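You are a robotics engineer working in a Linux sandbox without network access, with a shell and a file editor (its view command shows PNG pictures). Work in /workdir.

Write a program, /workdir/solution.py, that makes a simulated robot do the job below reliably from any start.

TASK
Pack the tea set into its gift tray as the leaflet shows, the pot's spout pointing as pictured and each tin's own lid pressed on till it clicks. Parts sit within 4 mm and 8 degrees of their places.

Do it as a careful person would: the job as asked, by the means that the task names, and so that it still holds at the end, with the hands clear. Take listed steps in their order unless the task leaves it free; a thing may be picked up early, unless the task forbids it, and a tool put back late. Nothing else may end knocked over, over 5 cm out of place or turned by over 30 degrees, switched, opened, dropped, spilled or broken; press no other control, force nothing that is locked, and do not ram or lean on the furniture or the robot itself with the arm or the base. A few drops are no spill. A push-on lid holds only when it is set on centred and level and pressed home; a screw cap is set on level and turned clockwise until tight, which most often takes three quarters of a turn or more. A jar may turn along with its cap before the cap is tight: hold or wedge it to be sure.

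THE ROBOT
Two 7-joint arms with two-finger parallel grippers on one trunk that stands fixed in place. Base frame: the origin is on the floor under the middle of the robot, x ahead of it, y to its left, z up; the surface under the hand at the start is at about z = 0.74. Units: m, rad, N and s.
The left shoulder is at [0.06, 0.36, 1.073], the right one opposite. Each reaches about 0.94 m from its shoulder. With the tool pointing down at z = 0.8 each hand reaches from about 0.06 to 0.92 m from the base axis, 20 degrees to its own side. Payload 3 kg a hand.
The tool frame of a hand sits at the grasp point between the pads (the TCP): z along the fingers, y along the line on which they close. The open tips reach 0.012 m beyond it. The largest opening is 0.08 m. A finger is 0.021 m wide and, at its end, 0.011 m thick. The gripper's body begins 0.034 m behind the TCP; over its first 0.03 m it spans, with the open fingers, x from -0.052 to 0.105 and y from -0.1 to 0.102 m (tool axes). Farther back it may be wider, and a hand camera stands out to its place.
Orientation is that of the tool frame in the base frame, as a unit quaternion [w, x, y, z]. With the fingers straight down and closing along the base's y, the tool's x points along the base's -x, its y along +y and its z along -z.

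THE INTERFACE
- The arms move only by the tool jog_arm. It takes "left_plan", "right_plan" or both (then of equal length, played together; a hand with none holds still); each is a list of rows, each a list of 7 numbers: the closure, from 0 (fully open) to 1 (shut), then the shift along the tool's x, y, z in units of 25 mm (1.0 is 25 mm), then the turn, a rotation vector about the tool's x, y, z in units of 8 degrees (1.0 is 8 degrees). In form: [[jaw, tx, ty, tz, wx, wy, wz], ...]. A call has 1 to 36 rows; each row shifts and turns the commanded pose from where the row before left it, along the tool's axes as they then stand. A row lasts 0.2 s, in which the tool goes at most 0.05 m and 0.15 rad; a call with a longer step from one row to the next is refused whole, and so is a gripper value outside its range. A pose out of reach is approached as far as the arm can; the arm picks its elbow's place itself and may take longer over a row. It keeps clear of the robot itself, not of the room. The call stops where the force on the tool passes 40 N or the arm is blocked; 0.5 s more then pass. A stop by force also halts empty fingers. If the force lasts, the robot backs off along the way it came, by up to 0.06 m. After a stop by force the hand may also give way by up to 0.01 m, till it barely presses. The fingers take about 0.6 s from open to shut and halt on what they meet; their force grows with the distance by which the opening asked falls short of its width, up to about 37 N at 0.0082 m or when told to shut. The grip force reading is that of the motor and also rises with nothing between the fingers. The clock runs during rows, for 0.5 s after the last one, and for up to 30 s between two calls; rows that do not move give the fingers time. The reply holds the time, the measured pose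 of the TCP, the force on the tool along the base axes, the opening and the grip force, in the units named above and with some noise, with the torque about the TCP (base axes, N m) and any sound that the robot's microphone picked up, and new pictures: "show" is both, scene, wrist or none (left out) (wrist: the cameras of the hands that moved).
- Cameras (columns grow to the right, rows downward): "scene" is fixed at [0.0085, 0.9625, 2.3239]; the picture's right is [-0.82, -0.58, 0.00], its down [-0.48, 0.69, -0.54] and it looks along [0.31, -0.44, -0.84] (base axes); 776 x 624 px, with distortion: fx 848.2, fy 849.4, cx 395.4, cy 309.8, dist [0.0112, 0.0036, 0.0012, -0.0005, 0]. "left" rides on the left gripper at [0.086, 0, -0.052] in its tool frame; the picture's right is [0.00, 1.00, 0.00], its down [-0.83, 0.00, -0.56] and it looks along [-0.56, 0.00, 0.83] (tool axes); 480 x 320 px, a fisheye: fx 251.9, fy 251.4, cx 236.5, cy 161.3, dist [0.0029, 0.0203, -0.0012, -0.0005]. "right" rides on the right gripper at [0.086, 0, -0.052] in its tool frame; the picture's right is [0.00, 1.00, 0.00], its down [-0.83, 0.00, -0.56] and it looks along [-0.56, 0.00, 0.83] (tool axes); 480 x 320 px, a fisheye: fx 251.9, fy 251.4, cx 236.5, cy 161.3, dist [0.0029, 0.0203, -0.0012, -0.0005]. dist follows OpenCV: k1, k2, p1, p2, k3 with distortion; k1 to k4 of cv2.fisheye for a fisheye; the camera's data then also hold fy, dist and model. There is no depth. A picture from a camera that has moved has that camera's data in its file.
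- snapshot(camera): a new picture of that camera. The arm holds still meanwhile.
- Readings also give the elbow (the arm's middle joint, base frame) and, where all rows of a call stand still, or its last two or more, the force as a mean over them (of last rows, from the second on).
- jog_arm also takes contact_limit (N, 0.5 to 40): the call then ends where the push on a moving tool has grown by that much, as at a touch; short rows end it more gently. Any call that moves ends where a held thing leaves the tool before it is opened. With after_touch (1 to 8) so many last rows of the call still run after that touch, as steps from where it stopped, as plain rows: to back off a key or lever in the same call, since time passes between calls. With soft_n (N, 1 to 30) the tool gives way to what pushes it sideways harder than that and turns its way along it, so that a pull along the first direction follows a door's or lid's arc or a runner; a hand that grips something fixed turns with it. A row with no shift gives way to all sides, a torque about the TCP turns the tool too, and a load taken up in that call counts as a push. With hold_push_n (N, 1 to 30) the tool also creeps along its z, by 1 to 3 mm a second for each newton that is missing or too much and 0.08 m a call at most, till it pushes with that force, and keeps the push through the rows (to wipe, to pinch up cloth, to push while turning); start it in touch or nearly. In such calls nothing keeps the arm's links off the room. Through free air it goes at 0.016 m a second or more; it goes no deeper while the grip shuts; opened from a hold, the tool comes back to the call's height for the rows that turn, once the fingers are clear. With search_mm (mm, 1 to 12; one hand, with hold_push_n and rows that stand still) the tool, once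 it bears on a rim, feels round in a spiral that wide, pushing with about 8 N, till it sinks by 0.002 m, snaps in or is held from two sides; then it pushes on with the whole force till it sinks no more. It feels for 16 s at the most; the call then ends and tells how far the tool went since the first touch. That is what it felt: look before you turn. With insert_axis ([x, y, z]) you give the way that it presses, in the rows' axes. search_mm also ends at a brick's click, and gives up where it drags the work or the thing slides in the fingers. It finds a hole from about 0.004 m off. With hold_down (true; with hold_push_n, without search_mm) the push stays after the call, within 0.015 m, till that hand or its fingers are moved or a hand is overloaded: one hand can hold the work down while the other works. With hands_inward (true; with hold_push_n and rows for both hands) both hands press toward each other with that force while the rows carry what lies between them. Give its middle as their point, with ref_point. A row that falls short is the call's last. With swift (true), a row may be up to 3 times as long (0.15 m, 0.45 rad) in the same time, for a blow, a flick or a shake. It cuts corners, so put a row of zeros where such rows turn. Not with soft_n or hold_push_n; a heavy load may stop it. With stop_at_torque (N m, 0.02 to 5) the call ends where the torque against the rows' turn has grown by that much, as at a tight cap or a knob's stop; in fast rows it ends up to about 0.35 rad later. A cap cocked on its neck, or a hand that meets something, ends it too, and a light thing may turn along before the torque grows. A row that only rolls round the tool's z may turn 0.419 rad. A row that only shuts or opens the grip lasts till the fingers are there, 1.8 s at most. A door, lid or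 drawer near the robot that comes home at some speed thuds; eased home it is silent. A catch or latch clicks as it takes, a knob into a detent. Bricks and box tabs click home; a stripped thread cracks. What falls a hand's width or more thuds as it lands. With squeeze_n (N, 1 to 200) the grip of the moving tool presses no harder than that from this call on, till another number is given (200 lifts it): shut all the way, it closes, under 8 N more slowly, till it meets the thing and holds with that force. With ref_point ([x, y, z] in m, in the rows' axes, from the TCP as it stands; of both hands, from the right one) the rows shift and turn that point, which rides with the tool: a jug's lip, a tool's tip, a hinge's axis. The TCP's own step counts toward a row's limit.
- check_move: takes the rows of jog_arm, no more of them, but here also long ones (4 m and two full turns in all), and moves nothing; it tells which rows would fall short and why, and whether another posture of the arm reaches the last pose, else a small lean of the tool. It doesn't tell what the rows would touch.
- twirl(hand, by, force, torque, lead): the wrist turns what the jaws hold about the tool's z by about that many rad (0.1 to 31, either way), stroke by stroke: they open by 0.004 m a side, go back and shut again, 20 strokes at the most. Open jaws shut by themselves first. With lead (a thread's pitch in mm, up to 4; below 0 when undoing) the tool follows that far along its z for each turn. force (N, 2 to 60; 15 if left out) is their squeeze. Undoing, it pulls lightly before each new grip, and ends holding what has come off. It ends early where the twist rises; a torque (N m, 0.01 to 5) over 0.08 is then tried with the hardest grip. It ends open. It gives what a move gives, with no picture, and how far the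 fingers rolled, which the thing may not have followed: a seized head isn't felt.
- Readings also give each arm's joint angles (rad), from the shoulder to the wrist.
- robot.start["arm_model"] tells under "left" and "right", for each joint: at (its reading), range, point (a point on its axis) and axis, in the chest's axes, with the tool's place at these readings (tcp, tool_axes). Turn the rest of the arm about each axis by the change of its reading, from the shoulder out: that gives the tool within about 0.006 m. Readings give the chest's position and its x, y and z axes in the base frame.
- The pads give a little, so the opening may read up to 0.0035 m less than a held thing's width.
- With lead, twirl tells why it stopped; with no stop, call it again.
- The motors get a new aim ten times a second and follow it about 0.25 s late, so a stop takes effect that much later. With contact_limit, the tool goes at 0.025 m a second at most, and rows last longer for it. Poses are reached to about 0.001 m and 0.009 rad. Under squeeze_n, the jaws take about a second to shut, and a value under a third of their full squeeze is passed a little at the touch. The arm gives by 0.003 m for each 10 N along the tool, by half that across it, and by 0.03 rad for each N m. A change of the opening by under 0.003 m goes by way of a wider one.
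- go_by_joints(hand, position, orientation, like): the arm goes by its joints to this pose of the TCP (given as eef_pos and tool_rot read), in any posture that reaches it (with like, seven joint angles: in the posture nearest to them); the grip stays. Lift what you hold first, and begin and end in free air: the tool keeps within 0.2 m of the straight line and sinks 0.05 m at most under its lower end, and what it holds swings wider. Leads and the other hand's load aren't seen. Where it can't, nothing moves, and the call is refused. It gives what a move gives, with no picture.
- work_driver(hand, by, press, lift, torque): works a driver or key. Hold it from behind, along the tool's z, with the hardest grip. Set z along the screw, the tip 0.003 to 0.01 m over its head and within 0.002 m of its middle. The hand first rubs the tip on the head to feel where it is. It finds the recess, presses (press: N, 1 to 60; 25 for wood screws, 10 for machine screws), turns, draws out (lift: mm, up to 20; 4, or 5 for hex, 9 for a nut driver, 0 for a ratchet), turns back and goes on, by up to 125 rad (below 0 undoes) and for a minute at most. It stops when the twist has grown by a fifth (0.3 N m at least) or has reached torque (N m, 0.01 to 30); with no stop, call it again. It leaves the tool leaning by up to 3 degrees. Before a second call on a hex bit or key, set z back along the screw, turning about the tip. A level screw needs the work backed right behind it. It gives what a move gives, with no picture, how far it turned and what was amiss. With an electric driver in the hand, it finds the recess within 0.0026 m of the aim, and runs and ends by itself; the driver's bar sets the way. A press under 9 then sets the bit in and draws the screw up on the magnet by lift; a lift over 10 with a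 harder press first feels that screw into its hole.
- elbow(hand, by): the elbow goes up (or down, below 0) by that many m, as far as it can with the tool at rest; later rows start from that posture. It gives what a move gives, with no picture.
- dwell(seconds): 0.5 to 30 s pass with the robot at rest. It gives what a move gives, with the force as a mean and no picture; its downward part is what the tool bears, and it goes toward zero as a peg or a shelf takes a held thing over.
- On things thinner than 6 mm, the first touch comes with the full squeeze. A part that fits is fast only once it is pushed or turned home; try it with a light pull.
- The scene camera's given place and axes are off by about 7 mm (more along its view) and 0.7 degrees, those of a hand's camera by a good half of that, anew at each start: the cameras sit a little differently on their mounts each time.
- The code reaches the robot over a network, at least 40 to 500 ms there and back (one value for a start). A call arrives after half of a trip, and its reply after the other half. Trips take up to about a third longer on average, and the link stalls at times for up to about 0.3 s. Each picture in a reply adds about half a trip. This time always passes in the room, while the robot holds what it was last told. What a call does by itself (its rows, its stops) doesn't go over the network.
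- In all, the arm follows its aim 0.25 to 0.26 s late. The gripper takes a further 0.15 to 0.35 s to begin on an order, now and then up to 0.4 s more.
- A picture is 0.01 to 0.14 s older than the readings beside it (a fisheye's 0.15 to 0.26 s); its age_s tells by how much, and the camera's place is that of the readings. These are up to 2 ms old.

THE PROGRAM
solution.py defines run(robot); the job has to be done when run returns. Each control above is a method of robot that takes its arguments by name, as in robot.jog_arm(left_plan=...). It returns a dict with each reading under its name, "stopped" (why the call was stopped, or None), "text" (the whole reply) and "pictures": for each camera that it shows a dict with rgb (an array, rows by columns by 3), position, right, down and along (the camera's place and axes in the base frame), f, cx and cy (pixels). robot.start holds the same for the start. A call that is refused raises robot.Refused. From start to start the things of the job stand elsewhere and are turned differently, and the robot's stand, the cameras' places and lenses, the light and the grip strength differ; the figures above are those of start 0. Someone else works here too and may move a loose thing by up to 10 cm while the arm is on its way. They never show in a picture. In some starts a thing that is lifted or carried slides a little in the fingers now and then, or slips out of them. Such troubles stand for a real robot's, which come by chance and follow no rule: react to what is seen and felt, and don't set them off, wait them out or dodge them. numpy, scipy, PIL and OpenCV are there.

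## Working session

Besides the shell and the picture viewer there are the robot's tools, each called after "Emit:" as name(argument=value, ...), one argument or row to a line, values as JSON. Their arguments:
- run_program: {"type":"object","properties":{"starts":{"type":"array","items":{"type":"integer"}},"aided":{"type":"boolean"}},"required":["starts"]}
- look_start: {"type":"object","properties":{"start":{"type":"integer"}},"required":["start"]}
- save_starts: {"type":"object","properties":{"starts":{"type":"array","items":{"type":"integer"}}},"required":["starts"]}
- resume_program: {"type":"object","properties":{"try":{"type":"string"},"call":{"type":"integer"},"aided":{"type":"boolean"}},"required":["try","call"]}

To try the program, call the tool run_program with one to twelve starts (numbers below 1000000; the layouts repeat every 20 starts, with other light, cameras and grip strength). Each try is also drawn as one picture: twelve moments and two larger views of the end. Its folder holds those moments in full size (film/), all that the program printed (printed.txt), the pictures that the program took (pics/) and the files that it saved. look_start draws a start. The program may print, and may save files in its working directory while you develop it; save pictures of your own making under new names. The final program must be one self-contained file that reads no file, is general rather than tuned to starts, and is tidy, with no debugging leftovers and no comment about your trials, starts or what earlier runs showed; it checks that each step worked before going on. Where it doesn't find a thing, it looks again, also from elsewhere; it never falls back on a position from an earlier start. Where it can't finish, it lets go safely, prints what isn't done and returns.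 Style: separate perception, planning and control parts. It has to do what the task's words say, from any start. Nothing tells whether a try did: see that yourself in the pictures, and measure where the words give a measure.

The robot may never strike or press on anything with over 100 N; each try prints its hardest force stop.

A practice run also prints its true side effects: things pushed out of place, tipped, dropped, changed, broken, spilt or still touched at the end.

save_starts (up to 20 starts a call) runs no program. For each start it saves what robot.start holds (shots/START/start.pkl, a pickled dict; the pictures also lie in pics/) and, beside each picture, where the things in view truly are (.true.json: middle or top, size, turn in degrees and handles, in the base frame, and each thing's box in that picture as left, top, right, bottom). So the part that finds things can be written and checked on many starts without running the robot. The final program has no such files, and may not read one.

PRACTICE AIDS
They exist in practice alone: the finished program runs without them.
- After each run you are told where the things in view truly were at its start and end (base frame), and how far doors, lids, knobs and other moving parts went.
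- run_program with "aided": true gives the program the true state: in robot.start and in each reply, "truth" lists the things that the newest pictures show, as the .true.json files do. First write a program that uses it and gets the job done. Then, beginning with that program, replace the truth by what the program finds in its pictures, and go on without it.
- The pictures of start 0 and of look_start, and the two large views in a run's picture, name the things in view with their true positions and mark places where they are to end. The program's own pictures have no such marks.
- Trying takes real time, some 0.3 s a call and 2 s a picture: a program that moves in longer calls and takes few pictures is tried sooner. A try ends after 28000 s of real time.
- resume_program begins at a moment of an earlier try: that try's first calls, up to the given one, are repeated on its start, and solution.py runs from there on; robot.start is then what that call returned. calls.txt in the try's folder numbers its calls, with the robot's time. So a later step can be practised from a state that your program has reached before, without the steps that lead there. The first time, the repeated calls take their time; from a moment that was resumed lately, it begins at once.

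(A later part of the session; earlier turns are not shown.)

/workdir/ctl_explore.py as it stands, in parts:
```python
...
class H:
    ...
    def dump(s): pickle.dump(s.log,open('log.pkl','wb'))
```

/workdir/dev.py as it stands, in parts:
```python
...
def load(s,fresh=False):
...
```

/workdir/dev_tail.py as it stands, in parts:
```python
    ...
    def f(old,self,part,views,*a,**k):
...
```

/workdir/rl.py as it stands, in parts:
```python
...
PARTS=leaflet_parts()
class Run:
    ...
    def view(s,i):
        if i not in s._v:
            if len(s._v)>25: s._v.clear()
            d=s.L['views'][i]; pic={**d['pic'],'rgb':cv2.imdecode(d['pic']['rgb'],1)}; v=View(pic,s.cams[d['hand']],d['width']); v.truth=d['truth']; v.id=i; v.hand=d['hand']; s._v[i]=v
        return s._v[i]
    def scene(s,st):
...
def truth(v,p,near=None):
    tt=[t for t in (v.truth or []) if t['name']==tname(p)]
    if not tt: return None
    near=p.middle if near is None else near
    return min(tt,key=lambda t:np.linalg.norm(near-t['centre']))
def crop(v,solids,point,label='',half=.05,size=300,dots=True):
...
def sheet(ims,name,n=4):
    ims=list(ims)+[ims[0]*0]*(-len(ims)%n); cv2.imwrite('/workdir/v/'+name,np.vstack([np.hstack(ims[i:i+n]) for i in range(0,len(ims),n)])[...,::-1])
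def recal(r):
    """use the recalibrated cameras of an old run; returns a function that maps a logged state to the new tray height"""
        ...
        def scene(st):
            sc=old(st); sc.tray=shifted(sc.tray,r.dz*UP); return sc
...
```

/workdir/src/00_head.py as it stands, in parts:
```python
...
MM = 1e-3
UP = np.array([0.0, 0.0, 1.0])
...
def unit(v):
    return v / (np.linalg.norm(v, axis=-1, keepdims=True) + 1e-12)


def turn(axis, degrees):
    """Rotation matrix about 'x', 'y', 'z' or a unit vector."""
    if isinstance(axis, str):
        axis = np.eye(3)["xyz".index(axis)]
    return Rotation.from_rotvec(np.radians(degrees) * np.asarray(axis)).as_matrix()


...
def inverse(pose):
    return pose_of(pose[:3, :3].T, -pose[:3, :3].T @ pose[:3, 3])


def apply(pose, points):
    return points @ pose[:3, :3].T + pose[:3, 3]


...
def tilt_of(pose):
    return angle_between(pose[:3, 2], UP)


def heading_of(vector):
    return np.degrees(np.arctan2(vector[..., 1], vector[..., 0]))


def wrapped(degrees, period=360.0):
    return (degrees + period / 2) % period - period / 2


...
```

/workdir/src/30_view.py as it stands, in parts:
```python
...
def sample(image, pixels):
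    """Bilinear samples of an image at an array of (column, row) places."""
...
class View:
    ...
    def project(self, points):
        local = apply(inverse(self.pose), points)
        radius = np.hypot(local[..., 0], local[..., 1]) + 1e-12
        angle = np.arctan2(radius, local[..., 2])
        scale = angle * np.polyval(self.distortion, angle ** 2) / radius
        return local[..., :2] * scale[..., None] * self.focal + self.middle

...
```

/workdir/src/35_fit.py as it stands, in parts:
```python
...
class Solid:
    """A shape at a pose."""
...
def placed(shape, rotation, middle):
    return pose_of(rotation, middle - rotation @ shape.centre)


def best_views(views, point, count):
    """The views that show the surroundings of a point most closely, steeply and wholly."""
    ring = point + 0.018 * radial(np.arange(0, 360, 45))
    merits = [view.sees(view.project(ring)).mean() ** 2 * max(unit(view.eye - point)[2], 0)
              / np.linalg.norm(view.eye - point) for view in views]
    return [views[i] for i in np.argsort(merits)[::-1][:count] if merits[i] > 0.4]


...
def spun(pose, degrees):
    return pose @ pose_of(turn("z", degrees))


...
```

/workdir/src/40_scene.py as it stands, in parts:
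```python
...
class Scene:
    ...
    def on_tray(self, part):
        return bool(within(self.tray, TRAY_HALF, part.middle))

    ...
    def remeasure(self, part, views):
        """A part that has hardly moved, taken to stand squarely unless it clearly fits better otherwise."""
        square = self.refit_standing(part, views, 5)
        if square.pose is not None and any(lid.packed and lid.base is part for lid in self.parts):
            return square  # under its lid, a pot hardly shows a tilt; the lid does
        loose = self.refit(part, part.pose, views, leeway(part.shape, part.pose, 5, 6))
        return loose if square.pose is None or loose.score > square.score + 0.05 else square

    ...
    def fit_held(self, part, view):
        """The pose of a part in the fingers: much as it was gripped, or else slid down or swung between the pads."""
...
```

```bash
cd /workdir && cat src/00_head.py src/15_colour.py src/37_leaflet.py dev_tail.py; ls runs | tail -40
```

```text
"""Packs the tea set into its gift tray in the order and the arrangement of the leaflet.

Perception  fits solid models of the tray and the parts to the pictures of the hand cameras.
Planning    picks a hand and a grasp that clear the surroundings at both ends of a move.
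Control     carries the moves out and checks each of them by sight and by touch.

Lengths are in metres unless a name or a comment says mm. Poses are 4x4 matrices in the base frame.
"""
import itertools
from collections import Counter
from contextlib import suppress
from dataclasses import dataclass, field
from functools import cached_property

import cv2
import numpy as np
from scipy import ndimage
from scipy.linalg import block_diag
from scipy.spatial import ConvexHull
from scipy.spatial.transform import Rotation

MM = 1e-3
UP = np.array([0.0, 0.0, 1.0])
HANDS = ("left", "right")


# ======================================================================================
# Geometry
# ======================================================================================

def unit(v):
    return v / (np.linalg.norm(v, axis=-1, keepdims=True) + 1e-12)


def turn(axis, degrees):
    """Rotation matrix about 'x', 'y', 'z' or a unit vector."""
    if isinstance(axis, str):
        axis = np.eye(3)["xyz".index(axis)]
    return Rotation.from_rotvec(np.radians(degrees) * np.asarray(axis)).as_matrix()


def pose_of(rotation=np.eye(3), position=(0, 0, 0)):
    pose = np.eye(4)
    pose[:3, :3], pose[:3, 3] = rotation, position
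    return pose


def inverse(pose):
    return pose_of(pose[:3, :3].T, -pose[:3, :3].T @ pose[:3, 3])


def apply(pose, points):
    return points @ pose[:3, :3].T + pose[:3, 3]


def shifted(pose, by):
    return pose_of(pose[:3, :3], pose[:3, 3] + by)


def nudged(pose, step, pivot):
    """The pose shifted by step[:3] and turned by the rotation vector step[3:] about the pivot."""
    rotation = Rotation.from_rotvec(step[3:]).as_matrix()
    return pose_of(rotation @ pose[:3, :3], pivot + step[:3] + rotation @ (pose[:3, 3] - pivot))


def angle_between(a, b):
    return np.degrees(np.arccos(np.clip(unit(a) @ unit(b), -1, 1)))


def tilt_of(pose):
    return angle_between(pose[:3, 2], UP)


def heading_of(vector):
    return np.degrees(np.arctan2(vector[..., 1], vector[..., 0]))


def wrapped(degrees, period=360.0):
    return (degrees + period / 2) % period - period / 2


def swing(a, b):
    """The smallest rotation that takes direction a to direction b."""
    axis = np.cross(a, b)
    if np.linalg.norm(axis) < 1e-9:
        axis = np.cross(a, [0.6, 0.8, 0.0])
    return turn(unit(axis), angle_between(a, b))



# ======================================================================================
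# Perception: colours
# ======================================================================================

# Colours are judged against the grey board, on logarithmic scales. A material has a few typical looks: hue (degrees),
# saturation, its spread along and across that hue, brightness, its spread, and how common the look is.
MATERIALS = {
    "board": [(147, 0.01, 0.018, 0.014, 0.10, 0.20, 0.94),
              (-56, 0.03, 0.026, 0.022, -0.37, 0.22, 0.03)],
    "wood": [(-57, 0.39, 0.035, 0.018, 0.23, 0.19, 0.59),
             (-57, 0.42, 0.029, 0.016, 0.13, 0.20, 0.38)],
    "felt": [(1, 0.63, 0.045, 0.021, -0.36, 0.20, 0.80),
             (4, 0.48, 0.054, 0.022, -0.95, 0.26, 0.15)],
    "celadon": [(-142, 0.35, 0.052, 0.022, -0.35, 0.29, 0.60),
                (-135, 0.24, 0.042, 0.043, 0.00, 0.26, 0.35)],
    "white": [(-60, 0.06, 0.024, 0.014, 0.33, 0.26, 0.59),
              (-61, 0.09, 0.024, 0.015, -0.14, 0.27, 0.39),
              (-56, 0.18, 0.046, 0.018, 0.16, 0.26, 0.02)],
    "blue": [(113, 0.32, 0.121, 0.048, -0.37, 0.32, 0.53),
             (128, 0.69, 0.079, 0.041, -0.88, 0.30, 0.40)],
    "clay": [(-25, 0.53, 0.038, 0.026, -0.34, 0.21, 0.50),
             (-23, 0.47, 0.045, 0.019, -0.21, 0.22, 0.38),
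             (-19, 0.36, 0.064, 0.019, -0.13, 0.28, 0.10)],
    "hollow": [(-18, 0.81, 0.180, 0.067, -1.65, 0.38, 0.90)],
    "cream": [(-66, 0.24, 0.038, 0.017, 0.18, 0.24, 0.61),
              (-65, 0.33, 0.035, 0.019, -0.18, 0.23, 0.26),
              (-67, 0.42, 0.050, 0.018, -0.59, 0.22, 0.13),
              (-53, 0.29, 0.040, 0.020, 0.00, 0.20, 0.25),
              (-52, 0.37, 0.035, 0.030, -0.55, 0.22, 0.14)],
    "steel": [(-57, 0.18, 0.044, 0.018, 0.00, 0.22, 0.73),
              (-73, 0.12, 0.027, 0.051, 0.17, 0.32, 0.17),
              (-32, 0.26, 0.059, 0.057, -0.08, 0.23, 0.07)],
    "red": [(-7, 1.11, 0.075, 0.031, -0.36, 0.22, 0.51),
            (-5, 0.89, 0.115, 0.029, -0.37, 0.32, 0.23),
            (-13, 0.80, 0.224, 0.061, -0.46, 0.24, 0.20),
            (-7, 1.43, 0.080, 0.050, -1.25, 0.25, 0.20)],
    "green": [(-150, 0.69, 0.061, 0.026, -0.49, 0.24, 0.53),
              (-143, 0.53, 0.078, 0.060, -0.60, 0.27, 0.28),
              (-129, 0.31, 0.090, 0.083, -0.45, 0.29, 0.14)],
    "black": [(18, 0.04, 0.029, 0.028, -0.84, 0.29, 0.59),
              (-30, 0.09, 0.050, 0.028, -0.91, 0.23, 0.24),
              (-50, 0.21, 0.088, 0.025, -0.76, 0.31, 0.16),
              (2, 0.26, 0.050, 0.045, -1.35, 0.27, 0.15)],
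    "bamboo": [(-65, 0.65, 0.056, 0.018, -0.12, 0.18, 0.64),
               (-63, 0.54, 0.054, 0.018, 0.02, 0.18, 0.35)],
    "brown": [(-17, 0.16, 0.036, 0.020, -0.46, 0.30, 0.56),
              (-24, 0.21, 0.033, 0.026, -0.57, 0.26, 0.43)]}
MATERIAL_INDEX = {name: index for index, name in enumerate(MATERIALS)}
LOOK_ALIKES = [  # in glare or shade, the first may pass for the second; how much that counts
    ("steel", "white", 0.7), ("white", "steel", 0.5), ("cream", "steel", 0.3), ("green", "celadon", 0.3),
    ("red", "felt", 0.25), ("red", "hollow", 0.7), ("hollow", "clay", 0.6), ("hollow", "red", 0.6),
    ("clay", "hollow", 0.7), ("black", "brown", 0.3)]


def material_shares(balanced):
    """For each material an image of how likely (0 to 255) each pixel shows it; 'balanced' is 1 on the board."""
    red, green, blue = np.moveaxis(np.log(balanced + 0.06), -1, 0)
    a, b, brightness = red - green, blue - green, np.log(balanced.mean(-1) + 0.06)
    odds = np.zeros((len(MATERIALS), *a.shape), np.float32)
    for layer, looks in zip(odds, MATERIALS.values()):
        for hue, saturation, along, across, bright, spread, weight in looks:
            cos, sin = np.cos(np.radians(hue), dtype=np.float32), np.sin(np.radians(hue), dtype=np.float32)
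            distance = (((a * cos + b * sin - saturation) / along) ** 2 + ((b * cos - a * sin) / across) ** 2
                        + ((brightness - bright) / spread) ** 2)
            layer += np.square(np.square(1 / (1 + distance / 5))) * (weight / (along * across * spread))
    odds[:3] *= 2.5  # the ground fills most of a picture
    shares, total = odds.copy(), odds.sum(0) + 2
    for material, alike, weight in LOOK_ALIKES:
        shares[MATERIAL_INDEX[material]] += weight * odds[MATERIAL_INDEX[alike]]
    return (shares * (255 / total)).astype(np.uint8)


# ======================================================================================
# The job as the leaflet shows it
# ======================================================================================

LID_SEAT = 36 * MM  # the height of a lid's foot over that of its pot or tin


@dataclass(eq=False)
class Part(Solid):
    name: str = ""
    seat: np.ndarray = None  # its pose when packed, in the frame of the tray or of its base
    base: Solid = None  # the part that it is the lid of
    joined: Shape = None  # for a lid that clicks on: the shape that it and its base then make together
    packed: bool = False

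    @property
    def clicks(self):
        return self.joined is not None


def leaflet_parts():
    """The parts in the order of the leaflet's steps. Their shapes' axes are drawn parallel to the tray's."""
    def in_pocket(name, shape, pocket):
        x, y, _ = POCKETS[pocket]
        return Part(shape, name=name, seat=pose_of(position=(x * MM, y * MM, -POCKET_DEPTH)))

    def lid_of(base, shape, joined=None):
        return Part(shape, name=f"lid of the {base.name}", seat=pose_of(position=LID_SEAT * UP), base=base,
                    joined=joined)

    pot = in_pocket("pot", pot_shape(), "pot")
    colours = ("red", "green", "black")
    tins = [in_pocket(f"{colour} tin", tin_shape(colour), f"tin {i + 1}") for i, colour in enumerate(colours)]
    lids = [lid_of(tin, tin_lid_shape(colour), tin_shape(colour, closed=True)) for tin, colour in zip(tins, colours)]
    glazes = {"green": cup_shape("celadon"), "white": cup_shape("white"), "blue": cup_shape("blue")}
    cups = [in_pocket(f"cup {i + 1} ({glaze})", glazes[glaze], f"cup {i + 1}")
            for i, glaze in enumerate(("green", "white", "blue", "blue", "white", "green"))]
    scoop = Part(scoop_shape(), name="scoop", seat=pose_of(position=(SLOT[0] * MM, SLOT[1] * MM, -SLOT_DEPTH)))
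    return [pot, lid_of(pot, pot_lid_shape()), in_pocket("jug", jug_shape(), "jug"), *tins, *lids,
            scoop, in_pocket("tortoise", tortoise_shape(), "tortoise"), *cups]


# ---- development logging (not part of the final program)
import pickle, time, traceback
FLIP_TEST=False; BUDGET=3900
LOG=dict(views=[],events=[],text=[]); SHEET=[]; T0=time.time(); DEV={}
TN={'pot':'small clay pot','lid of the pot':'small clay pot lid','jug':'cream sharing jug','scoop':'bamboo leaf scoop','tortoise':'clay tortoise',**{f'{c} tin':f'small {c} tin' for c in('red','green','black')},**{f'lid of the {c} tin':f'{c} tin lid' for c in('red','green','black')}}
def tname(p): return TN.get(p.name) or p.name.split('(')[1][:-1]+' tasting cup'
def short(p): return p.name.replace('lid of the ','L-').replace(' tin','T').replace(' ','')[:8]
def say(*a): LOG['text'].append('%4.0f '%(time.time()-T0)+' '.join(map(str,a)))
def mm(v): return '('+','.join('%.1f'%x for x in np.ravel(v)/MM)+')'
def vs_truth(p,pose,view):
    tt=[t for t in (getattr(view,'truth',None) or []) if t['name']==tname(p)]
    if not tt or pose is None: return ''
    m=apply(pose,p.shape.centre); t=min(tt,key=lambda t:np.linalg.norm(m-t['centre']))
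    return 'err%s tilt %.0f/%.0f'%(mm(m-t['centre']),tilt_of(pose),t.get('tilt',0))+(' yaw %.0f'%wrapped(heading_of(pose[:3,0])-t['yaw'],p.shape.period) if p.shape.period else '')
def crop(v,solids,point,label,half=.05,size=200):
    c=v.project(point); r=half*v.focal[0]/np.linalg.norm(v.eye-point); k=size/2/r
    M=np.array([[k,0,size/2-k*c[0]],[0,k,size/2-k*c[1]]])
    im=np.clip(cv2.warpAffine(v.balanced*130,M,(size,size),flags=cv2.INTER_CUBIC),0,255).astype(np.uint8)
    for s in solids:
        if s.pose is None: continue
        p=s.shape.outline(apply(inverse(s.pose),v.eye))[0]
        for a in (v.project(apply(s.pose,p))@M[:,:2].T+M[:,2])[::2]: cv2.circle(im,tuple(int(round(x)) for x in a),0,(0,255,255),-1)
    cv2.putText(im,label,(2,12),0,.42,(255,255,0),1); SHEET.append(im)
def state(sc): return dict(tray=sc.tray,names=[p.name for p in sc.parts],poses=[p.pose for p in sc.parts],packed=[p.packed for p in sc.parts])
def wrap(cls,name):
    def deco(f):
        old=getattr(cls,name); setattr(cls,name,lambda self,*a,**k:f(old,self,*a,**k))
    return deco
@wrap(Arm,'look')
def _(old,self):
    r=self._call(self.robot.snapshot,camera=self.hand); pic=r['pictures'][self.hand]; v=View(pic,self.camera,self.width); v.truth=r.get('truth'); v.id=len(LOG['views']); DEV['view']=v
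    LOG['views'].append(dict(pic={**pic,'rgb':cv2.imencode('.jpg',np.asarray(pic['rgb']),[cv2.IMWRITE_JPEG_QUALITY,96,cv2.IMWRITE_JPEG_SAMPLING_FACTOR,cv2.IMWRITE_JPEG_SAMPLING_FACTOR_444])[1]},hand=self.hand,width=self.width,truth=v.truth,pose=self.pose_as_read))
    self.bias=inverse(self.pose_as_read)@v.tool; return v
@wrap(Arm,'_call')
def _(old,self,control,**o):
    try: r=old(self,control,**o)
    except Setback as e: say('   REFUSED',e); raise
    o={k:v for k,v in o.items() if 'plan' not in k}
    if r.get('heard') or 'hold_push_n' in o or (r.get('stopped') and 'as much as' not in r['stopped']): say('   reply',o,r.get('stopped'),'heard',r.get('heard'),'F',self.reading('force'),'at',mm(self.pose[:3,3]),'w %.1f'%(self.width/MM))
    if r.get('truth'):
        for t in r['truth']:
            if 'cup' not in t['name']:
                c=DEV.setdefault('seen',{}).get(t['name']); DEV['seen'][t['name']]=np.array(t['centre']); m=DEV['packer'].carried or DEV.get('last'); DEV['last']=m
                if c is not None and np.linalg.norm(c-t['centre'])>.005 and not (m and tname(m.part)==t['name']): say('   TRUTH moved',t['name'],c,t['centre'])
    LOG.setdefault('joints',[]).append((time.time()-T0,r.get('clock'),self.hand,self.pose,self.reading('joint angles'),self.reading('elbow'),self.width))
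    return r
@wrap(Arm,'raise_elbow')
def _(old,self):
    a,j=self.elbow_sway(),self.reading('joint angles'); old(self); say('   elbow',self.hand,'%.2f>%.2f'%(a,self.elbow_sway()),np.round(j,1),np.round(self.reading('joint angles'),1))
@wrap(Arm,'can_follow')
def _(old,self,path):
    ok=old(self,path)
    if not ok:
        try: t=self.robot.check_move(**{f"{self.hand}_plan": self._rows(path,stride=1.0,swivel=1.0)+self._still(1)})['text']
        except Exception as e: t=repr(e)
        say('   CANNOT',self.hand,np.round(self.reading('joint angles'),1),'to',path[-1][:3,3].round(2),'roll %.0f'%self.body.roll(path[-1]),t.replace('\n',' ')[:330])
    return ok
@wrap(Arm,'feel')
def _(old,self,goal,*a,**k):
    t=old(self,goal,*a,**k)
    if t or a[:1]!=(self.GUARDED,): say('   feel touched',t,'miss',mm((self.pose-goal)[:3,3]),'F',self.reading('force'))
    return t
@wrap(Arm,'grip')
def _(old,self,f):
    old(self,f); say('   grip w %.1f f %.1f'%(self.width/MM,self.reading('grasp_force')))
def fitlog(kind):
    def f(old,self,part,views,*a,**k):
        vs=views if isinstance(views,list) else [views]; before=part.pose; st=state(self); r=old(self,part,views,*a,**k); res=part if r is None else r
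        LOG['events'].append(dict(kind=kind,part=self.parts.index(part),views=[v.id for v in vs],state=st,pose=res.pose,score=res.score,args=a,kw=k))
        if kind=='review' and not k.get('thorough') and res.pose is not None and not st['packed'][self.parts.index(part)]: return r
        if not vs or kind=='refit' and DEV.get('inreview'): return r
        d=mm(apply(res.pose,part.shape.centre)-apply(before,part.shape.centre)) if res.pose is not None else 'GONE'
        say('  ',kind,short(part),'v%d %.2f moved'%(vs[0].id,res.score),d,'tilt %.0f'%tilt_of(res.pose) if res.pose is not None else '',vs_truth(part,res.pose,vs[0]))
        if len(SHEET)<200: crop(vs[0],[res],apply(before,part.shape.centre),'%s %s %.2f v%d'%(kind[:4],short(part),res.score,vs[0].id))
        return r
    return f
wrap(Scene,'remeasure')(fitlog('refit')); wrap(Scene,'fit_held')(fitlog('held'))
@wrap(Scene,'review')
def _(old,self,*a,**k):
    DEV['inreview']=1
    try: return old(self,*a,**k)
    finally: DEV['inreview']=0
wrap(Scene,'review')(fitlog('review'))
@wrap(Scene,'examine')
def _(old,self,shape,place,views,but=()):
    st=state(self); r=old(self,shape,place,views,but); p=next(p for p in self.parts if p.shape is shape)
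    LOG['events'].append(dict(kind='examine',part=self.parts.index(p),views=[v.id for v in views],state=st,place=place,but=[self.parts.index(b) for b in but],pose=r.pose,score=r.score))
    if not DEV.get('inreview'): say('   examine',short(p),'v%d'%views[0].id,np.round(place[:2],2),'%.2f'%r.score,'' if r.pose is None else 'tilt %.0f'%tilt_of(r.pose),vs_truth(p,r.pose,views[0]))
    return r
@wrap(Scene,'track_tray')
def _(old,self,views):
    t=self.tray; st=state(self); ok=old(self,views); LOG['events'].append(dict(kind='track',views=[v.id for v in views],state=st,tray=self.tray,ok=ok))
    say('   track v%d'%views[0].id,ok,mm((self.tray-t)[:3,3]),'yaw %.1f'%heading_of(self.tray[:3,0])); return ok
@wrap(Scene,'seated')
def _(old,self,part,pose):
    ok=old(self,part,pose); m=inverse(self.goal(part))@pose
    if np.linalg.norm(m[:3,3])<.03: say('   seated',short(part),ok,mm(m[:3,3]),'tilt %.1f yaw %.1f'%(tilt_of(m),wrapped(heading_of(m[:3,0]),part.shape.period or 1)))
    return ok
@wrap(Scout,'survey')
def _(old,self):
    sc=old(self); say('survey',sc.tray[:3,3].round(4),len(LOG['views']),'views;',' '.join('%s %.2f%s'%(short(p),p.score,'' if p.pose is not None and tilt_of(p.pose)<3 else '!' if p.pose is None else ' t%.0f'%tilt_of(p.pose)) for p in sc.parts))
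    if FLIP_TEST:
        k=int(abs(sum(self.rig.arms['left'].robot.start['left_eef_pos']))*1e4)%9; lid=[p for p in sc.parts if p.clicks][k%3]
        if k<3 and lid.pose is not None and tilt_of(lid.pose)<30: lid.pose=flipped(lid.shape,lid.pose); say('FLIP TEST',lid.name); print('FLIP TEST',lid.name)
    LOG['survey']=dict(state(sc),board=sc.board,board_half=sc.board_half,colourful=sc.colourful,leaflet=sc.leaflet); return sc
@wrap(Packer,'attempt')
def _(old,self,f,*a):
    DEV['n']=DEV.get('n',0)+1
    if (time.time()-T0>BUDGET or DEV['n']>90) and not DEV.get('abort'): DEV['abort']=1; raise RuntimeError('DEV ABORT')
    say('==',f.__name__ if f.__name__!='<lambda>' else 'check' if not a else '',*[short(p) if isinstance(p,Part) else np.round(p,2) for p in a]); return old(self,f,*a)
@wrap(Packer,'back_off')
def _(old,self,e):
    say('   SETBACK',type(e).__name__,e); return old(self,e)
@wrap(Arm,'untwist')
def _(old,self):
    j=self.reading('joint angles'); old(self); say('   untwist',self.hand,np.round(j,1),np.round(self.reading('joint angles'),1))
@wrap(Packer,'take')
def _(old,self,m,views):
    a,b=m.part.pose@inverse(m.held),m.target@inverse(m.held)
    say('   move',short(m.part),m.hand,'final' if m.final else 'SPOT '+str(m.target[:2,3].round(2)),'from',m.part.middle[:2].round(2),'pitch %.0f>%.0f head %.0f>%.0f w %.1f gaps'%(*[np.sign(x[2,0])*(180-tilt_of(x)) for x in(a,b)],*[heading_of(-x[:3,0]) for x in(a,b)],m.width/MM),mm(m.gaps))
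    return old(self,m,views)
@wrap(Scout,'check_tray')
def _(old,self):
    old(self); say('  ',' '.join('%s %.2f%s'%(short(p),p.score,'' if p.packed else '!') for p in self.scene.parts))
@wrap(Packer,'run')
def _(old,self):
    DEV['packer']=self; return old(self)
_run=run
def run(robot):
    try: _run(robot)
    except BaseException: print(traceback.format_exc()[-900:]); say(traceback.format_exc())
    p=DEV['packer']; LOG['cameras']={h:(a.camera.mount,a.camera.error,a.camera.grey) for h,a in p.rig.arms.items()}; LOG['start']={k:v for k,v in robot.start.items() if k!='pictures'}
    if p.scene: LOG['end']=state(p.scene)
    DEV['fin']=time.time(); say('end: cpu %.0f s, %d views'%(time.process_time(),len(LOG['views']))); print(LOG['text'][-1])
    open('dev.txt','w').write('\n'.join(LOG['text'])+'\n'); pickle.dump(LOG,open('log.pkl','wb'))
    for k in range(0,len(SHEET),48):
        S=SHEET[k:k+48]; S+=[S[0]*0]*(-len(S)%8); cv2.imwrite('sheet%d.png'%(k//48),np.vstack([np.hstack(S[i:i+8]) for i in range(0,len(S),8)])[...,::-1])
012_start116
012_start117
012_start118
012_start119
013_start200
013_start201
013_start203
013_start204
013_start205
013_start206
013_start207
013_start208
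013_start210
013_start211
013_start214
013_start216
014_start220
014_start221
014_start223
014_start224
014_start225
014_start226
014_start227
014_start228
014_start230
014_start231
014_start234
014_start236
015_start301
015_start302
015_start309
015_start310
015_start311
015_start312
015_start313
015_start315
015_start316
015_start317
015_start318
015_start319
```

```bash
cd /workdir && grep -n -i "jug" runs/015_start317/dev.txt | cut -c1-220 | head -30; echo; grep -n -i "tortoise" runs/015_start309/dev.txt runs/015_start310/dev.txt runs/015_start315/dev.txt runs/015_start318/dev.txt | grep -v survey | cut -c1-200 | head -60
```

```text
13: 312 survey [0.4948 0.2555 0.7711] 34 views; pot 0.81 L-pot 0.71 jug 0.79 redT 0.42 t90 greenT 0.73 blackT 0.71 L-redT 0.87 L-greenT 0.93 L-blackT 0.87 scoop 0.77 tortoise 0.64 cup1(gre 0.84 cup2(whi 0.85 cup3(blu 0.8
39: 463 == advance jug
48: 520 == advance jug
49: 539    review jug v48 0.80 moved (0.3,-0.3,-0.8) tilt 0 err(-0.4,0.3,0.8) tilt 0/0 yaw 67
50: 539    move jug left final from [0.64 0.59] pitch -0>0 head -64>-130 w 46.4 gaps (7.0,7.0)
51: 550    refit jug v50 0.78 moved (0.0,-0.2,-0.9) tilt 0 err(-0.4,0.2,-0.1) tilt 0/0 yaw 62
54: 572    held jug v51 0.54 moved (0.0,0.0,0.0) tilt 1 err(-0.4,-0.6,-0.6) tilt 1/0 yaw 64
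58: 586    refit jug v52 0.57 moved (0.1,-0.1,0.5) tilt 0 err(-0.4,-0.5,-0.0) tilt 0/0 yaw 64
59: 586    seated jug True (-0.0,-0.3,0.0) tilt 0.0 yaw -0.2
284:1393    seated jug True (-0.4,0.3,0.0) tilt 0.0 yaw 4.7
285:1393    review jug v130 0.68 moved (0.5,0.3,0.0) tilt 0 err(0.5,-0.1,0.2) tilt 0/0 yaw 69
303:1405    pot 0.60 L-pot 0.60 jug 0.68 redT 0.62 greenT 0.77 blackT 0.66 scoop 0.77 tortoise 0.59 cup1(gre 0.78 cup2(whi 0.82 cup3(blu 0.78 cup4(blu 0.80 cup5(whi 0.69 cup6(gre 0.76

runs/015_start309/dev.txt:160:1113 == advance tortoise
runs/015_start309/dev.txt:161:1131    review tortoise v121 0.71 moved (0.3,0.1,-0.9) tilt 0 err(-0.4,-0.1,-0.6) tilt 0/0 yaw 1
runs/015_start309/dev.txt:162:1132    move tortoise left final from [0.47 0.44] pitch 0>0 head -60>140 w 34.4 gaps (7.0,7.0)
runs/015_start309/dev.txt:163:1139    TRUTH moved clay tortoise [0.475 0.436 0.768] [0.403, 0.43, 0.768]
runs/015_start309/dev.txt:164:1143    refit tortoise v123 0.39 moved (-0.0,-0.1,0.0) tilt 0 err(71.5,5.8,-0.6) tilt 0/0 yaw 13
runs/015_start309/dev.txt:165:1143    SETBACK Setback the tortoise may no longer be where it was
runs/015_start309/dev.txt:166:1146 == advance tortoise
runs/015_start309/dev.txt:167:1163    review tortoise v124 0.00 moved GONE  
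runs/015_start309/dev.txt:168:1190    examine tortoise v128 [0.4  0.43] 0.68 tilt 0 err(-0.3,0.0,0.3) tilt 0/0 yaw 0
runs/015_start309/dev.txt:170:1193 == advance tortoise
runs/015_start309/dev.txt:171:1208    review tortoise v130 0.68 moved (0.4,0.1,-1.0) tilt 0 err(0.1,0.1,-0.6) tilt 0/0 yaw 1
runs/015_start309/dev.txt:172:1210    move tortoise left final from [0.4  0.43] pitch 10>10 head 19>-130 w 33.8 gaps (7.0,7.0)
runs/015_start309/dev.txt:173:1218    refit tortoise v132 0.71 moved (0.1,0.0,0.0) tilt 0 err(0.2,0.1,-0.6) tilt 0/0 yaw -0
runs/015_start309/dev.txt:176:1242    held tortoise v133 0.42 moved (-5.4,-6.3,-4.2) tilt 21 err(-4.1,-5.7,-4.6) tilt 21/0 yaw -2
runs/015_start309/dev.txt:178:1249    held tortoise v134 0.44 moved (-0.6,-0.5,0.2) tilt 21 err(0.8,-0.7,-0.1) tilt 21/21 yaw -4
runs/015_start309/dev.txt:180:1256    held tortoise v135 0.42 moved (-6.0,-5.7,-4.0) tilt 21 err(-4.3,-5.5,-4.2) tilt 21/0 yaw -5
runs/015_start309/dev.txt:183:1271    held tortoise v136 0.50 moved (-0.6,-0.5,0.2) tilt 21 err(1.2,0.0,-0.3) tilt 21/21 yaw -5
runs/015_start309/dev.txt:185:1279    held tortoise v137 0.42 moved (-5.1,-5.0,-2.8) tilt 21 err(-3.0,-5.1,-3.2) tilt 21/0 yaw -4
runs/015_start309/dev.txt:187:1284    held tortoise v138 0.47 moved (-0.6,-0.5,0.2) tilt 21 err(1.4,-0.1,0.6) tilt 21/21 yaw -4
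runs/015_start309/dev.txt:191:1299    refit tortoise v139 0.53 moved (-0.8,-0.5,-0.5) tilt 0 err(0.4,-0.3,-0.5) tilt 0/0 yaw 1
runs/015_start309/dev.txt:192:1299    seated tortoise True (0.8,0.4,0.0) tilt 0.0 yaw 4.5
runs/015_start309/dev.txt:299:1690    seated tortoise True (0.7,0.6,0.0) tilt 0.0 yaw 5.1
runs/015_start309/dev.txt:300:1690    review tortoise v177 0.53 moved (0.1,0.2,0.0) tilt 0 err(0.9,0.2,-0.5) tilt 0/0 yaw 1
runs/015_start309/dev.txt:314:1702    pot 0.60 L-pot 0.62 jug 0.73 redT 0.56 greenT 0.73 blackT 0.68 scoop 0.83 tortoise 0.53 cup1(gre 0.76 cup2(whi 0.70 cup3(blu 0.75 cup4(blu 0.74 cup5(whi 0.69 cup6
runs/015_start310/dev.txt:162:1161 == advance tortoise
runs/015_start310/dev.txt:163:1180    review tortoise v117 0.70 moved (-0.2,-0.2,-0.8) tilt 0 err(-0.4,-0.3,-0.5) tilt 0/0 yaw 1
runs/015_start310/dev.txt:164:1181    move tortoise left final from [0.75 0.34] pitch 0>0 head -119>50 w 33.8 gaps (7.0,7.0)
runs/015_start310/dev.txt:165:1189    refit tortoise v119 0.69 moved (-0.3,-0.3,0.0) tilt 0 err(-0.7,-0.6,-0.4) tilt 0/0 yaw 0
runs/015_start310/dev.txt:169:1218    held tortoise v120 0.41 moved (-0.2,-0.5,-0.0) tilt 0 err(2.2,0.8,0.2) tilt 0/0 yaw -3
runs/015_start310/dev.txt:173:1234    refit tortoise v121 0.56 moved (-1.3,-0.7,-0.4) tilt 0 err(1.1,0.1,0.0) tilt 0/0 yaw -5
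runs/015_start310/dev.txt:174:1234    seated tortoise True (0.7,-0.8,0.0) tilt 0.0 yaw -1.2
runs/015_start310/dev.txt:264:1620    seated tortoise True (1.0,-0.5,0.0) tilt 0.0 yaw 3.5
runs/015_start310/dev.txt:265:1620    review tortoise v154 0.53 moved (0.3,-0.3,0.0) tilt 0 err(1.6,-0.1,-0.2) tilt 0/0 yaw -0
runs/015_start310/dev.txt:279:1631    pot 0.58 L-pot 0.66 jug 0.73 redT 0.60 greenT 0.73 blackT 0.67 scoop 0.82 tortoise 0.53 cup1(gre 0.79 cup2(whi 0.78 cup3(blu 0.77 cup4(blu 0.77 cup5(whi 0.69 cup6
runs/015_start315/dev.txt:172:1019 == advance tortoise
runs/015_start315/dev.txt:173:1034    review tortoise v94 0.73 moved (0.2,-0.5,0.1) tilt 0 err(0.1,-0.3,0.1) tilt 0/0 yaw 1
runs/015_start315/dev.txt:174:1035    move tortoise left final from [0.71 0.3 ] pitch 0>0 head -8>50 w 33.8 gaps (7.0,7.0)
runs/015_start315/dev.txt:175:1043    refit tortoise v96 0.74 moved (0.2,-0.0,0.0) tilt 0 err(0.2,-0.3,0.1) tilt 0/0 yaw -0
runs/015_start315/dev.txt:178:1059    held tortoise v97 0.37 moved (-0.5,-0.0,0.2) tilt 0 err(1.8,1.6,0.3) tilt 0/1 yaw -5
runs/015_start315/dev.txt:181:1070    held tortoise v98 0.39 moved (-0.4,0.1,0.2) tilt 1 err(2.5,2.2,-0.1) tilt 1/4 yaw -5
runs/015_start315/dev.txt:184:1081    held tortoise v99 0.38 moved (-0.4,0.2,0.2) tilt 0 err(1.5,2.3,-0.2) tilt 0/3 yaw -5
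runs/015_start315/dev.txt:187:1091    held tortoise v100 0.38 moved (-0.4,0.1,0.2) tilt 0 err(2.5,2.2,0.5) tilt 0/3 yaw -5
runs/015_start315/dev.txt:190:1104    held tortoise v101 0.42 moved (-2.0,-1.5,1.5) tilt 6 err(0.0,-0.0,1.5) tilt 6/5 yaw -4
runs/015_start315/dev.txt:192:1108    held tortoise v102 0.38 moved (-0.4,0.4,0.3) tilt 5 err(2.5,2.6,0.5) tilt 5/1 yaw -5
runs/015_start315/dev.txt:194:1113    held tortoise v103 0.41 moved (-0.3,0.3,0.2) tilt 0 err(2.5,2.5,-0.0) tilt 0/5 yaw -6
runs/015_start315/dev.txt:197:1123    held tortoise v104 0.41 moved (-0.3,0.3,0.2) tilt 0 err(2.0,2.2,-0.1) tilt 0/5 yaw -5
runs/015_start315/dev.txt:200:1133    held tortoise v105 0.41 moved (-2.1,-1.5,1.5) tilt 8 err(0.2,0.5,0.8) tilt 8/8 yaw -3
runs/015_start315/dev.txt:202:1142    held tortoise v106 0.37 moved (-0.3,0.6,0.4) tilt 8 err(2.3,2.8,0.5) tilt 8/1 yaw -4
runs/015_start315/dev.txt:204:1149    held tortoise v107 0.41 moved (-2.2,-1.5,1.5) tilt 8 err(0.9,0.3,1.1) tilt 8/7 yaw -4
runs/015_start315/dev.txt:208:1167    refit tortoise v108 0.52 moved (0.9,1.4,-1.6) tilt 0 err(0.9,1.7,0.1) tilt 0/0 yaw -7
runs/015_start315/dev.txt:209:1167    seated tortoise True (-1.9,0.1,0.0) tilt 0.0 yaw -3.6
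runs/015_start315/dev.txt:300:1513    seated tortoise True (-0.9,-0.3,0.0) tilt 0.0 yaw 2.1
runs/015_start315/dev.txt:301:1513    review tortoise v141 0.53 moved (-0.4,-1.0,0.0) tilt 0 err(0.5,0.7,0.4) tilt 0/0 yaw -1
runs/015_start315/dev.txt:316:1525    pot 0.56 L-pot 0.64 jug 0.72 redT 0.58 greenT 0.78 blackT 0.74 scoop 0.86 tortoise 0.53 cup1(gre 0.74 cup2(whi 0.70 cup3(blu 0.72 cup4(blu 0.73 cup5(whi 0.76 cup6
runs/015_start318/dev.txt:15: 240    examine tortoise v26 [ 0.49 -0.07] 0.00  
runs/015_start318/dev.txt:18: 270    examine tortoise v28 [0.63 0.22] 0.65 tilt 26 err(-0.6,0.6,0.0) tilt 26/26 yaw 1
runs/015_start318/dev.txt:22: 311    examine tortoise v32 [ 0.37 -0.21] 0.00  
runs/015_start318/dev.txt:168:1000 == advance tortoise
runs/015_start318/dev.txt:169:1015    review tortoise v91 0.63 moved (1.5,-1.0,-0.7) tilt 24 err(0.9,-0.1,-0.1) tilt 24/25 yaw -3
runs/015_start318/dev.txt:170:1017    move tortoise right SPOT [ 0.42 -0.07] from [0.63 0.22] pitch 16>40 head 177>93 w 38.3 gaps (7.0,7.0)
```

```bash
cd /workdir && cat > a70.py <<'EOF'
"""collect spin cases (jug, tortoise, pot): fitted pose with the true yaw, views, state"""
from rl import *
import sys
C=[]
for d in sorted(glob.glob('runs/014*')+glob.glob('runs/015*')):
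    r=recal(Run(d[5:])); done=set()
    for k,e in enumerate(r.events):
        if e['kind'] not in('refit','held','review') or e['pose'] is None: continue
        sc=r.scene(e['state']); p=sc.parts[e['part']]
        if p.name not in('jug','tortoise','pot') or e['score']<.3: continue
        vs=[r.view(i) for i in e['views']]
        if e['kind']=='review': vs=best_views(vs,p.middle,3)
        if not vs: continue
        key=(p.name,tuple(sorted(v.id for v in vs)))
        if key in done: continue
        t=truth(vs[0],p)
        if not t or np.linalg.norm(vs[0].eye-p.middle)>.26: continue
        done.add(key)
        if t['tilt']>3 or tilt_of(e['pose'])>6: continue
        p.pose=spun(p.pose,t['yaw']-heading_of(p.pose[:3,0]))
        if e['kind']=='held': f=sc.fit_held(p,vs[0])
        else:
            p.pose=spun(e['pose'],t['yaw']-heading_of(e['pose'][:3,0])); f=sc.remeasure(p,vs)
        pose=spun(f.pose,t['yaw']-heading_of(f.pose[:3,0]))
        C.append(dict(run=d[5:],ev=k,views=[v.id for v in vs],name=p.name,kind=e['kind'],tray=sc.on_tray(p),pose=pose,drift=wrapped(heading_of(f.pose[:3,0])-t['yaw']),logged=wrapped(heading_of(e['pose'][:3,0])-t['yaw']),score=f.score,dist=np.linalg.norm(vs[0].eye-p.middle)))
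pickle.dump(C,open('cache/a70.pkl','wb'))
for name in('jug','tortoise','pot'):
  for key in sorted({(c['kind'],c['tray'],len(c['views'])) for c in C}):
    x=np.array([[c['drift'],c['logged']] for c in C if c['name']==name and (c['kind'],c['tray'],len(c['views']))==key])
    if len(x): print(name,key,len(x),'drift med %.1f'%np.median(x[:,0]),np.percentile(abs(x[:,0]),[50,90,100]),'logged med %.1f'%np.median(x[:,1]),np.percentile(abs(x[:,1]),[50,90,100]))
EOF
time python a70.py
```

```text
Still running in the background as job /tmp/bash_jobs.1000/f33e3e895539 (pid 3737).
```

```bash
cd /workdir && cat /tmp/bash_jobs.1000/f33e3e895539/stdout; cat > a71.py <<'EOF'
from rl import *
import sys
C=pickle.load(open('cache/a70.pkl','rb'))
name,kind,dots=sys.argv[1],sys.argv[2],int(sys.argv[3])
ims=[];seen=set()
for c in C:
    if c['name']==name and (c['kind']=='held' if kind=='held' else c['kind']=='refit' and not c['tray'] if kind=='hover' else c['kind']=='review' and not c['tray'] and c['dist']<.18 if kind=='close' else c['tray'] and c['kind']=='refit') and c['run'] not in seen:
        seen.add(c['run']); r=recal(Run(c['run'])); v=r.view(c['views'][0]); p=next(p for p in PARTS if p.name==name); t=truth(v,p,apply(c['pose'],p.shape.centre))
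        pose=placed(p.shape,turn('z',t['yaw']),np.array(t['centre'])) if kind=='held' else c['pose']
        ims.append(crop(v,[Solid(p.shape,pose)],apply(pose,p.shape.centre),'%s v%d %.2f'%(c['run'][-3:],v.id,c['score']),half=.034 if name=='tortoise' else .045,size=380,dots=dots))
        if len(ims)>=12: break
sheet(ims,'a.png')
EOF
python a71.py tortoise held 1
```

```text
jug ('held', True, 1) 26 drift med 0.0 [0.12 0.58 1.38] logged med 1.1 [ 1.37  5.23 64.  ]
jug ('refit', False, 2) 24 drift med -0.4 [1.77 3.31 3.66] logged med -0.2 [1.76 2.97 5.07]
jug ('refit', False, 3) 25 drift med 1.0 [1.42 3.08 3.77] logged med 1.2 [ 1.56  2.76 62.16]
jug ('refit', True, 1) 25 drift med 0.3 [1.36 3.19 4.19] logged med 1.0 [ 1.8   3.98 64.07]
jug ('refit', True, 2) 29 drift med 1.4 [1.97 2.95 3.46] logged med 1.3 [ 1.51  3.4  68.84]
jug ('refit', True, 3) 1 drift med 0.1 [0.06 0.06 0.06] logged med 0.3 [0.29 0.29 0.29]
jug ('review', False, 2) 1 drift med -0.2 [0.17 0.17 0.17] logged med 1.6 [1.57 1.57 1.57]
tortoise ('held', True, 1) 26 drift med 0.2 [1.08 2.23 2.89] logged med -0.4 [2.54 5.38 6.58]
tortoise ('refit', False, 2) 33 drift med 0.6 [0.86 1.76 3.27] logged med 0.6 [0.65 1.57 3.  ]
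tortoise ('refit', False, 3) 26 drift med 0.1 [ 0.58  2.37 11.55] logged med 0.1 [ 0.43  1.66 12.59]
tortoise ('refit', True, 1) 26 drift med 0.3 [1.05 1.77 4.69] logged med 0.5 [1.23 4.28 7.26]
tortoise ('refit', True, 2) 30 drift med 0.3 [0.88 2.15 2.98] logged med 0.4 [0.65 2.2  2.77]
tortoise ('refit', True, 3) 2 drift med 0.4 [0.39 0.44 0.45] logged med 0.5 [0.54 0.59 0.6 ]
pot ('held', True, 1) 24 drift med 0.2 [0.54 1.24 1.57] logged med 0.2 [0.65 1.54 2.54]
pot ('refit', False, 2) 21 drift med 0.3 [0.42 0.86 1.  ] logged med 0.3 [0.46 0.93 1.21]
pot ('refit', False, 3) 21 drift med 0.2 [0.26 0.73 0.84] logged med 0.2 [0.33 0.87 1.14]
pot ('refit', True, 1) 24 drift med 0.0 [0.46 0.87 1.2 ] logged med 0.2 [0.38 0.96 1.09]
pot ('refit', True, 2) 29 drift med 1.9 [1.94 2.59 3.17] logged med 1.7 [1.7  2.54 3.16]
```

View /workdir/v/a.png

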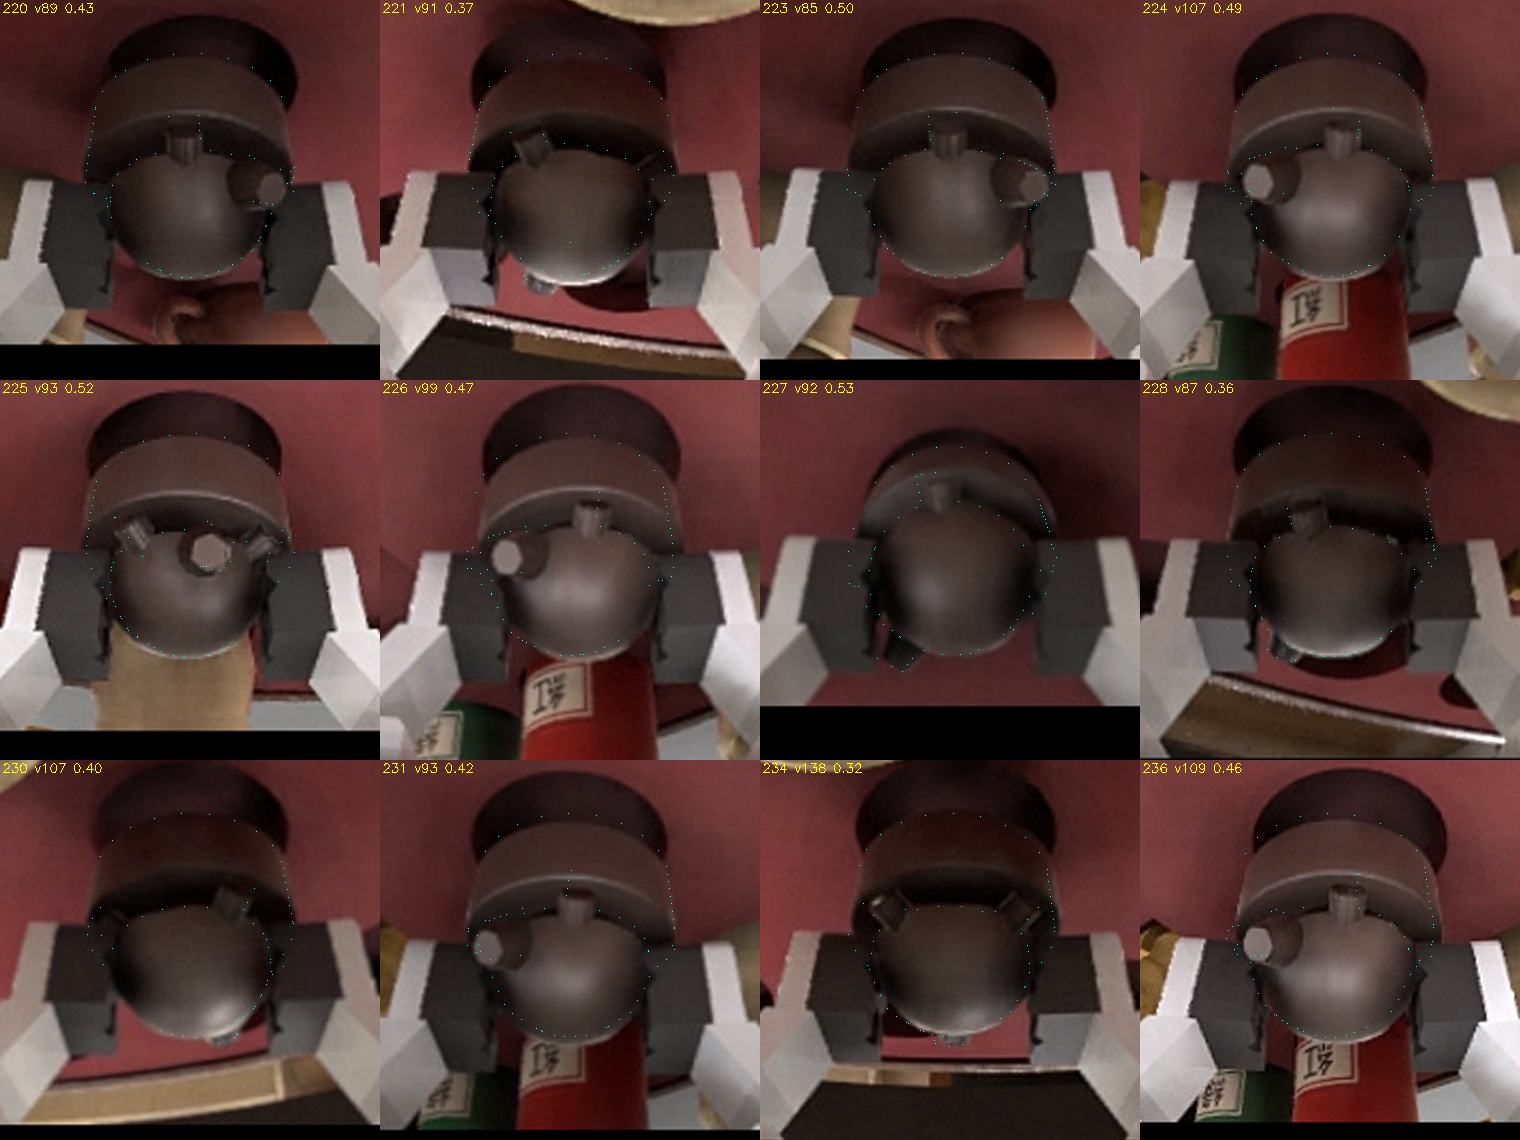

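```bash
cd /workdir && cat > a72.py <<'EOF'
from rl import *
import sys
C=pickle.load(open('cache/a70.pkl','rb'))
ims=[];r=None;p=PARTS[2];seen=set()
g=np.linspace(-32,32,256); X,Y=np.meshgrid(g,g); P=np.stack([X,Y,0*X+52.3],-1)*MM
out=[]
for c in C:
    if c['name']!='jug' or c['kind']=='held': continue
    if r is None or r.name!=c['run']: r=recal(Run(c['run']))
    for i in c['views']:
        if (c['run'],i) in seen: continue
        seen.add((c['run'],i)); v=r.view(i); e=apply(inverse(c['pose']),v.eye)-.052*UP
        if np.linalg.norm(e)>.17: continue
        im=np.clip(sample(v.rgb.astype(np.float32),v.project(apply(c['pose'],P)))/v.camera.grey*120,0,255).astype(np.uint8)
        out.append((abs(wrapped(heading_of(e))),c['run'][-3:],i,im,np.linalg.norm(e),np.degrees(np.arcsin(unit(e)[2]))))
out.sort(key=lambda o:o[0]); print(len(out))
for h,run,i,im,d,el in out[::max(1,len(out)//24)][:24]:
    q=p.shape.points[p.shape.points[:,2]>.0512]
    cv2.putText(im,'%s v%d h%.0f d%.0f e%.0f'%(run,i,h,d/MM,el),(2,12),0,.42,(255,255,0),1); ims.append(im)
sheet(ims,'a.png',6)
EOF
python a72.py
```

```text
130
```

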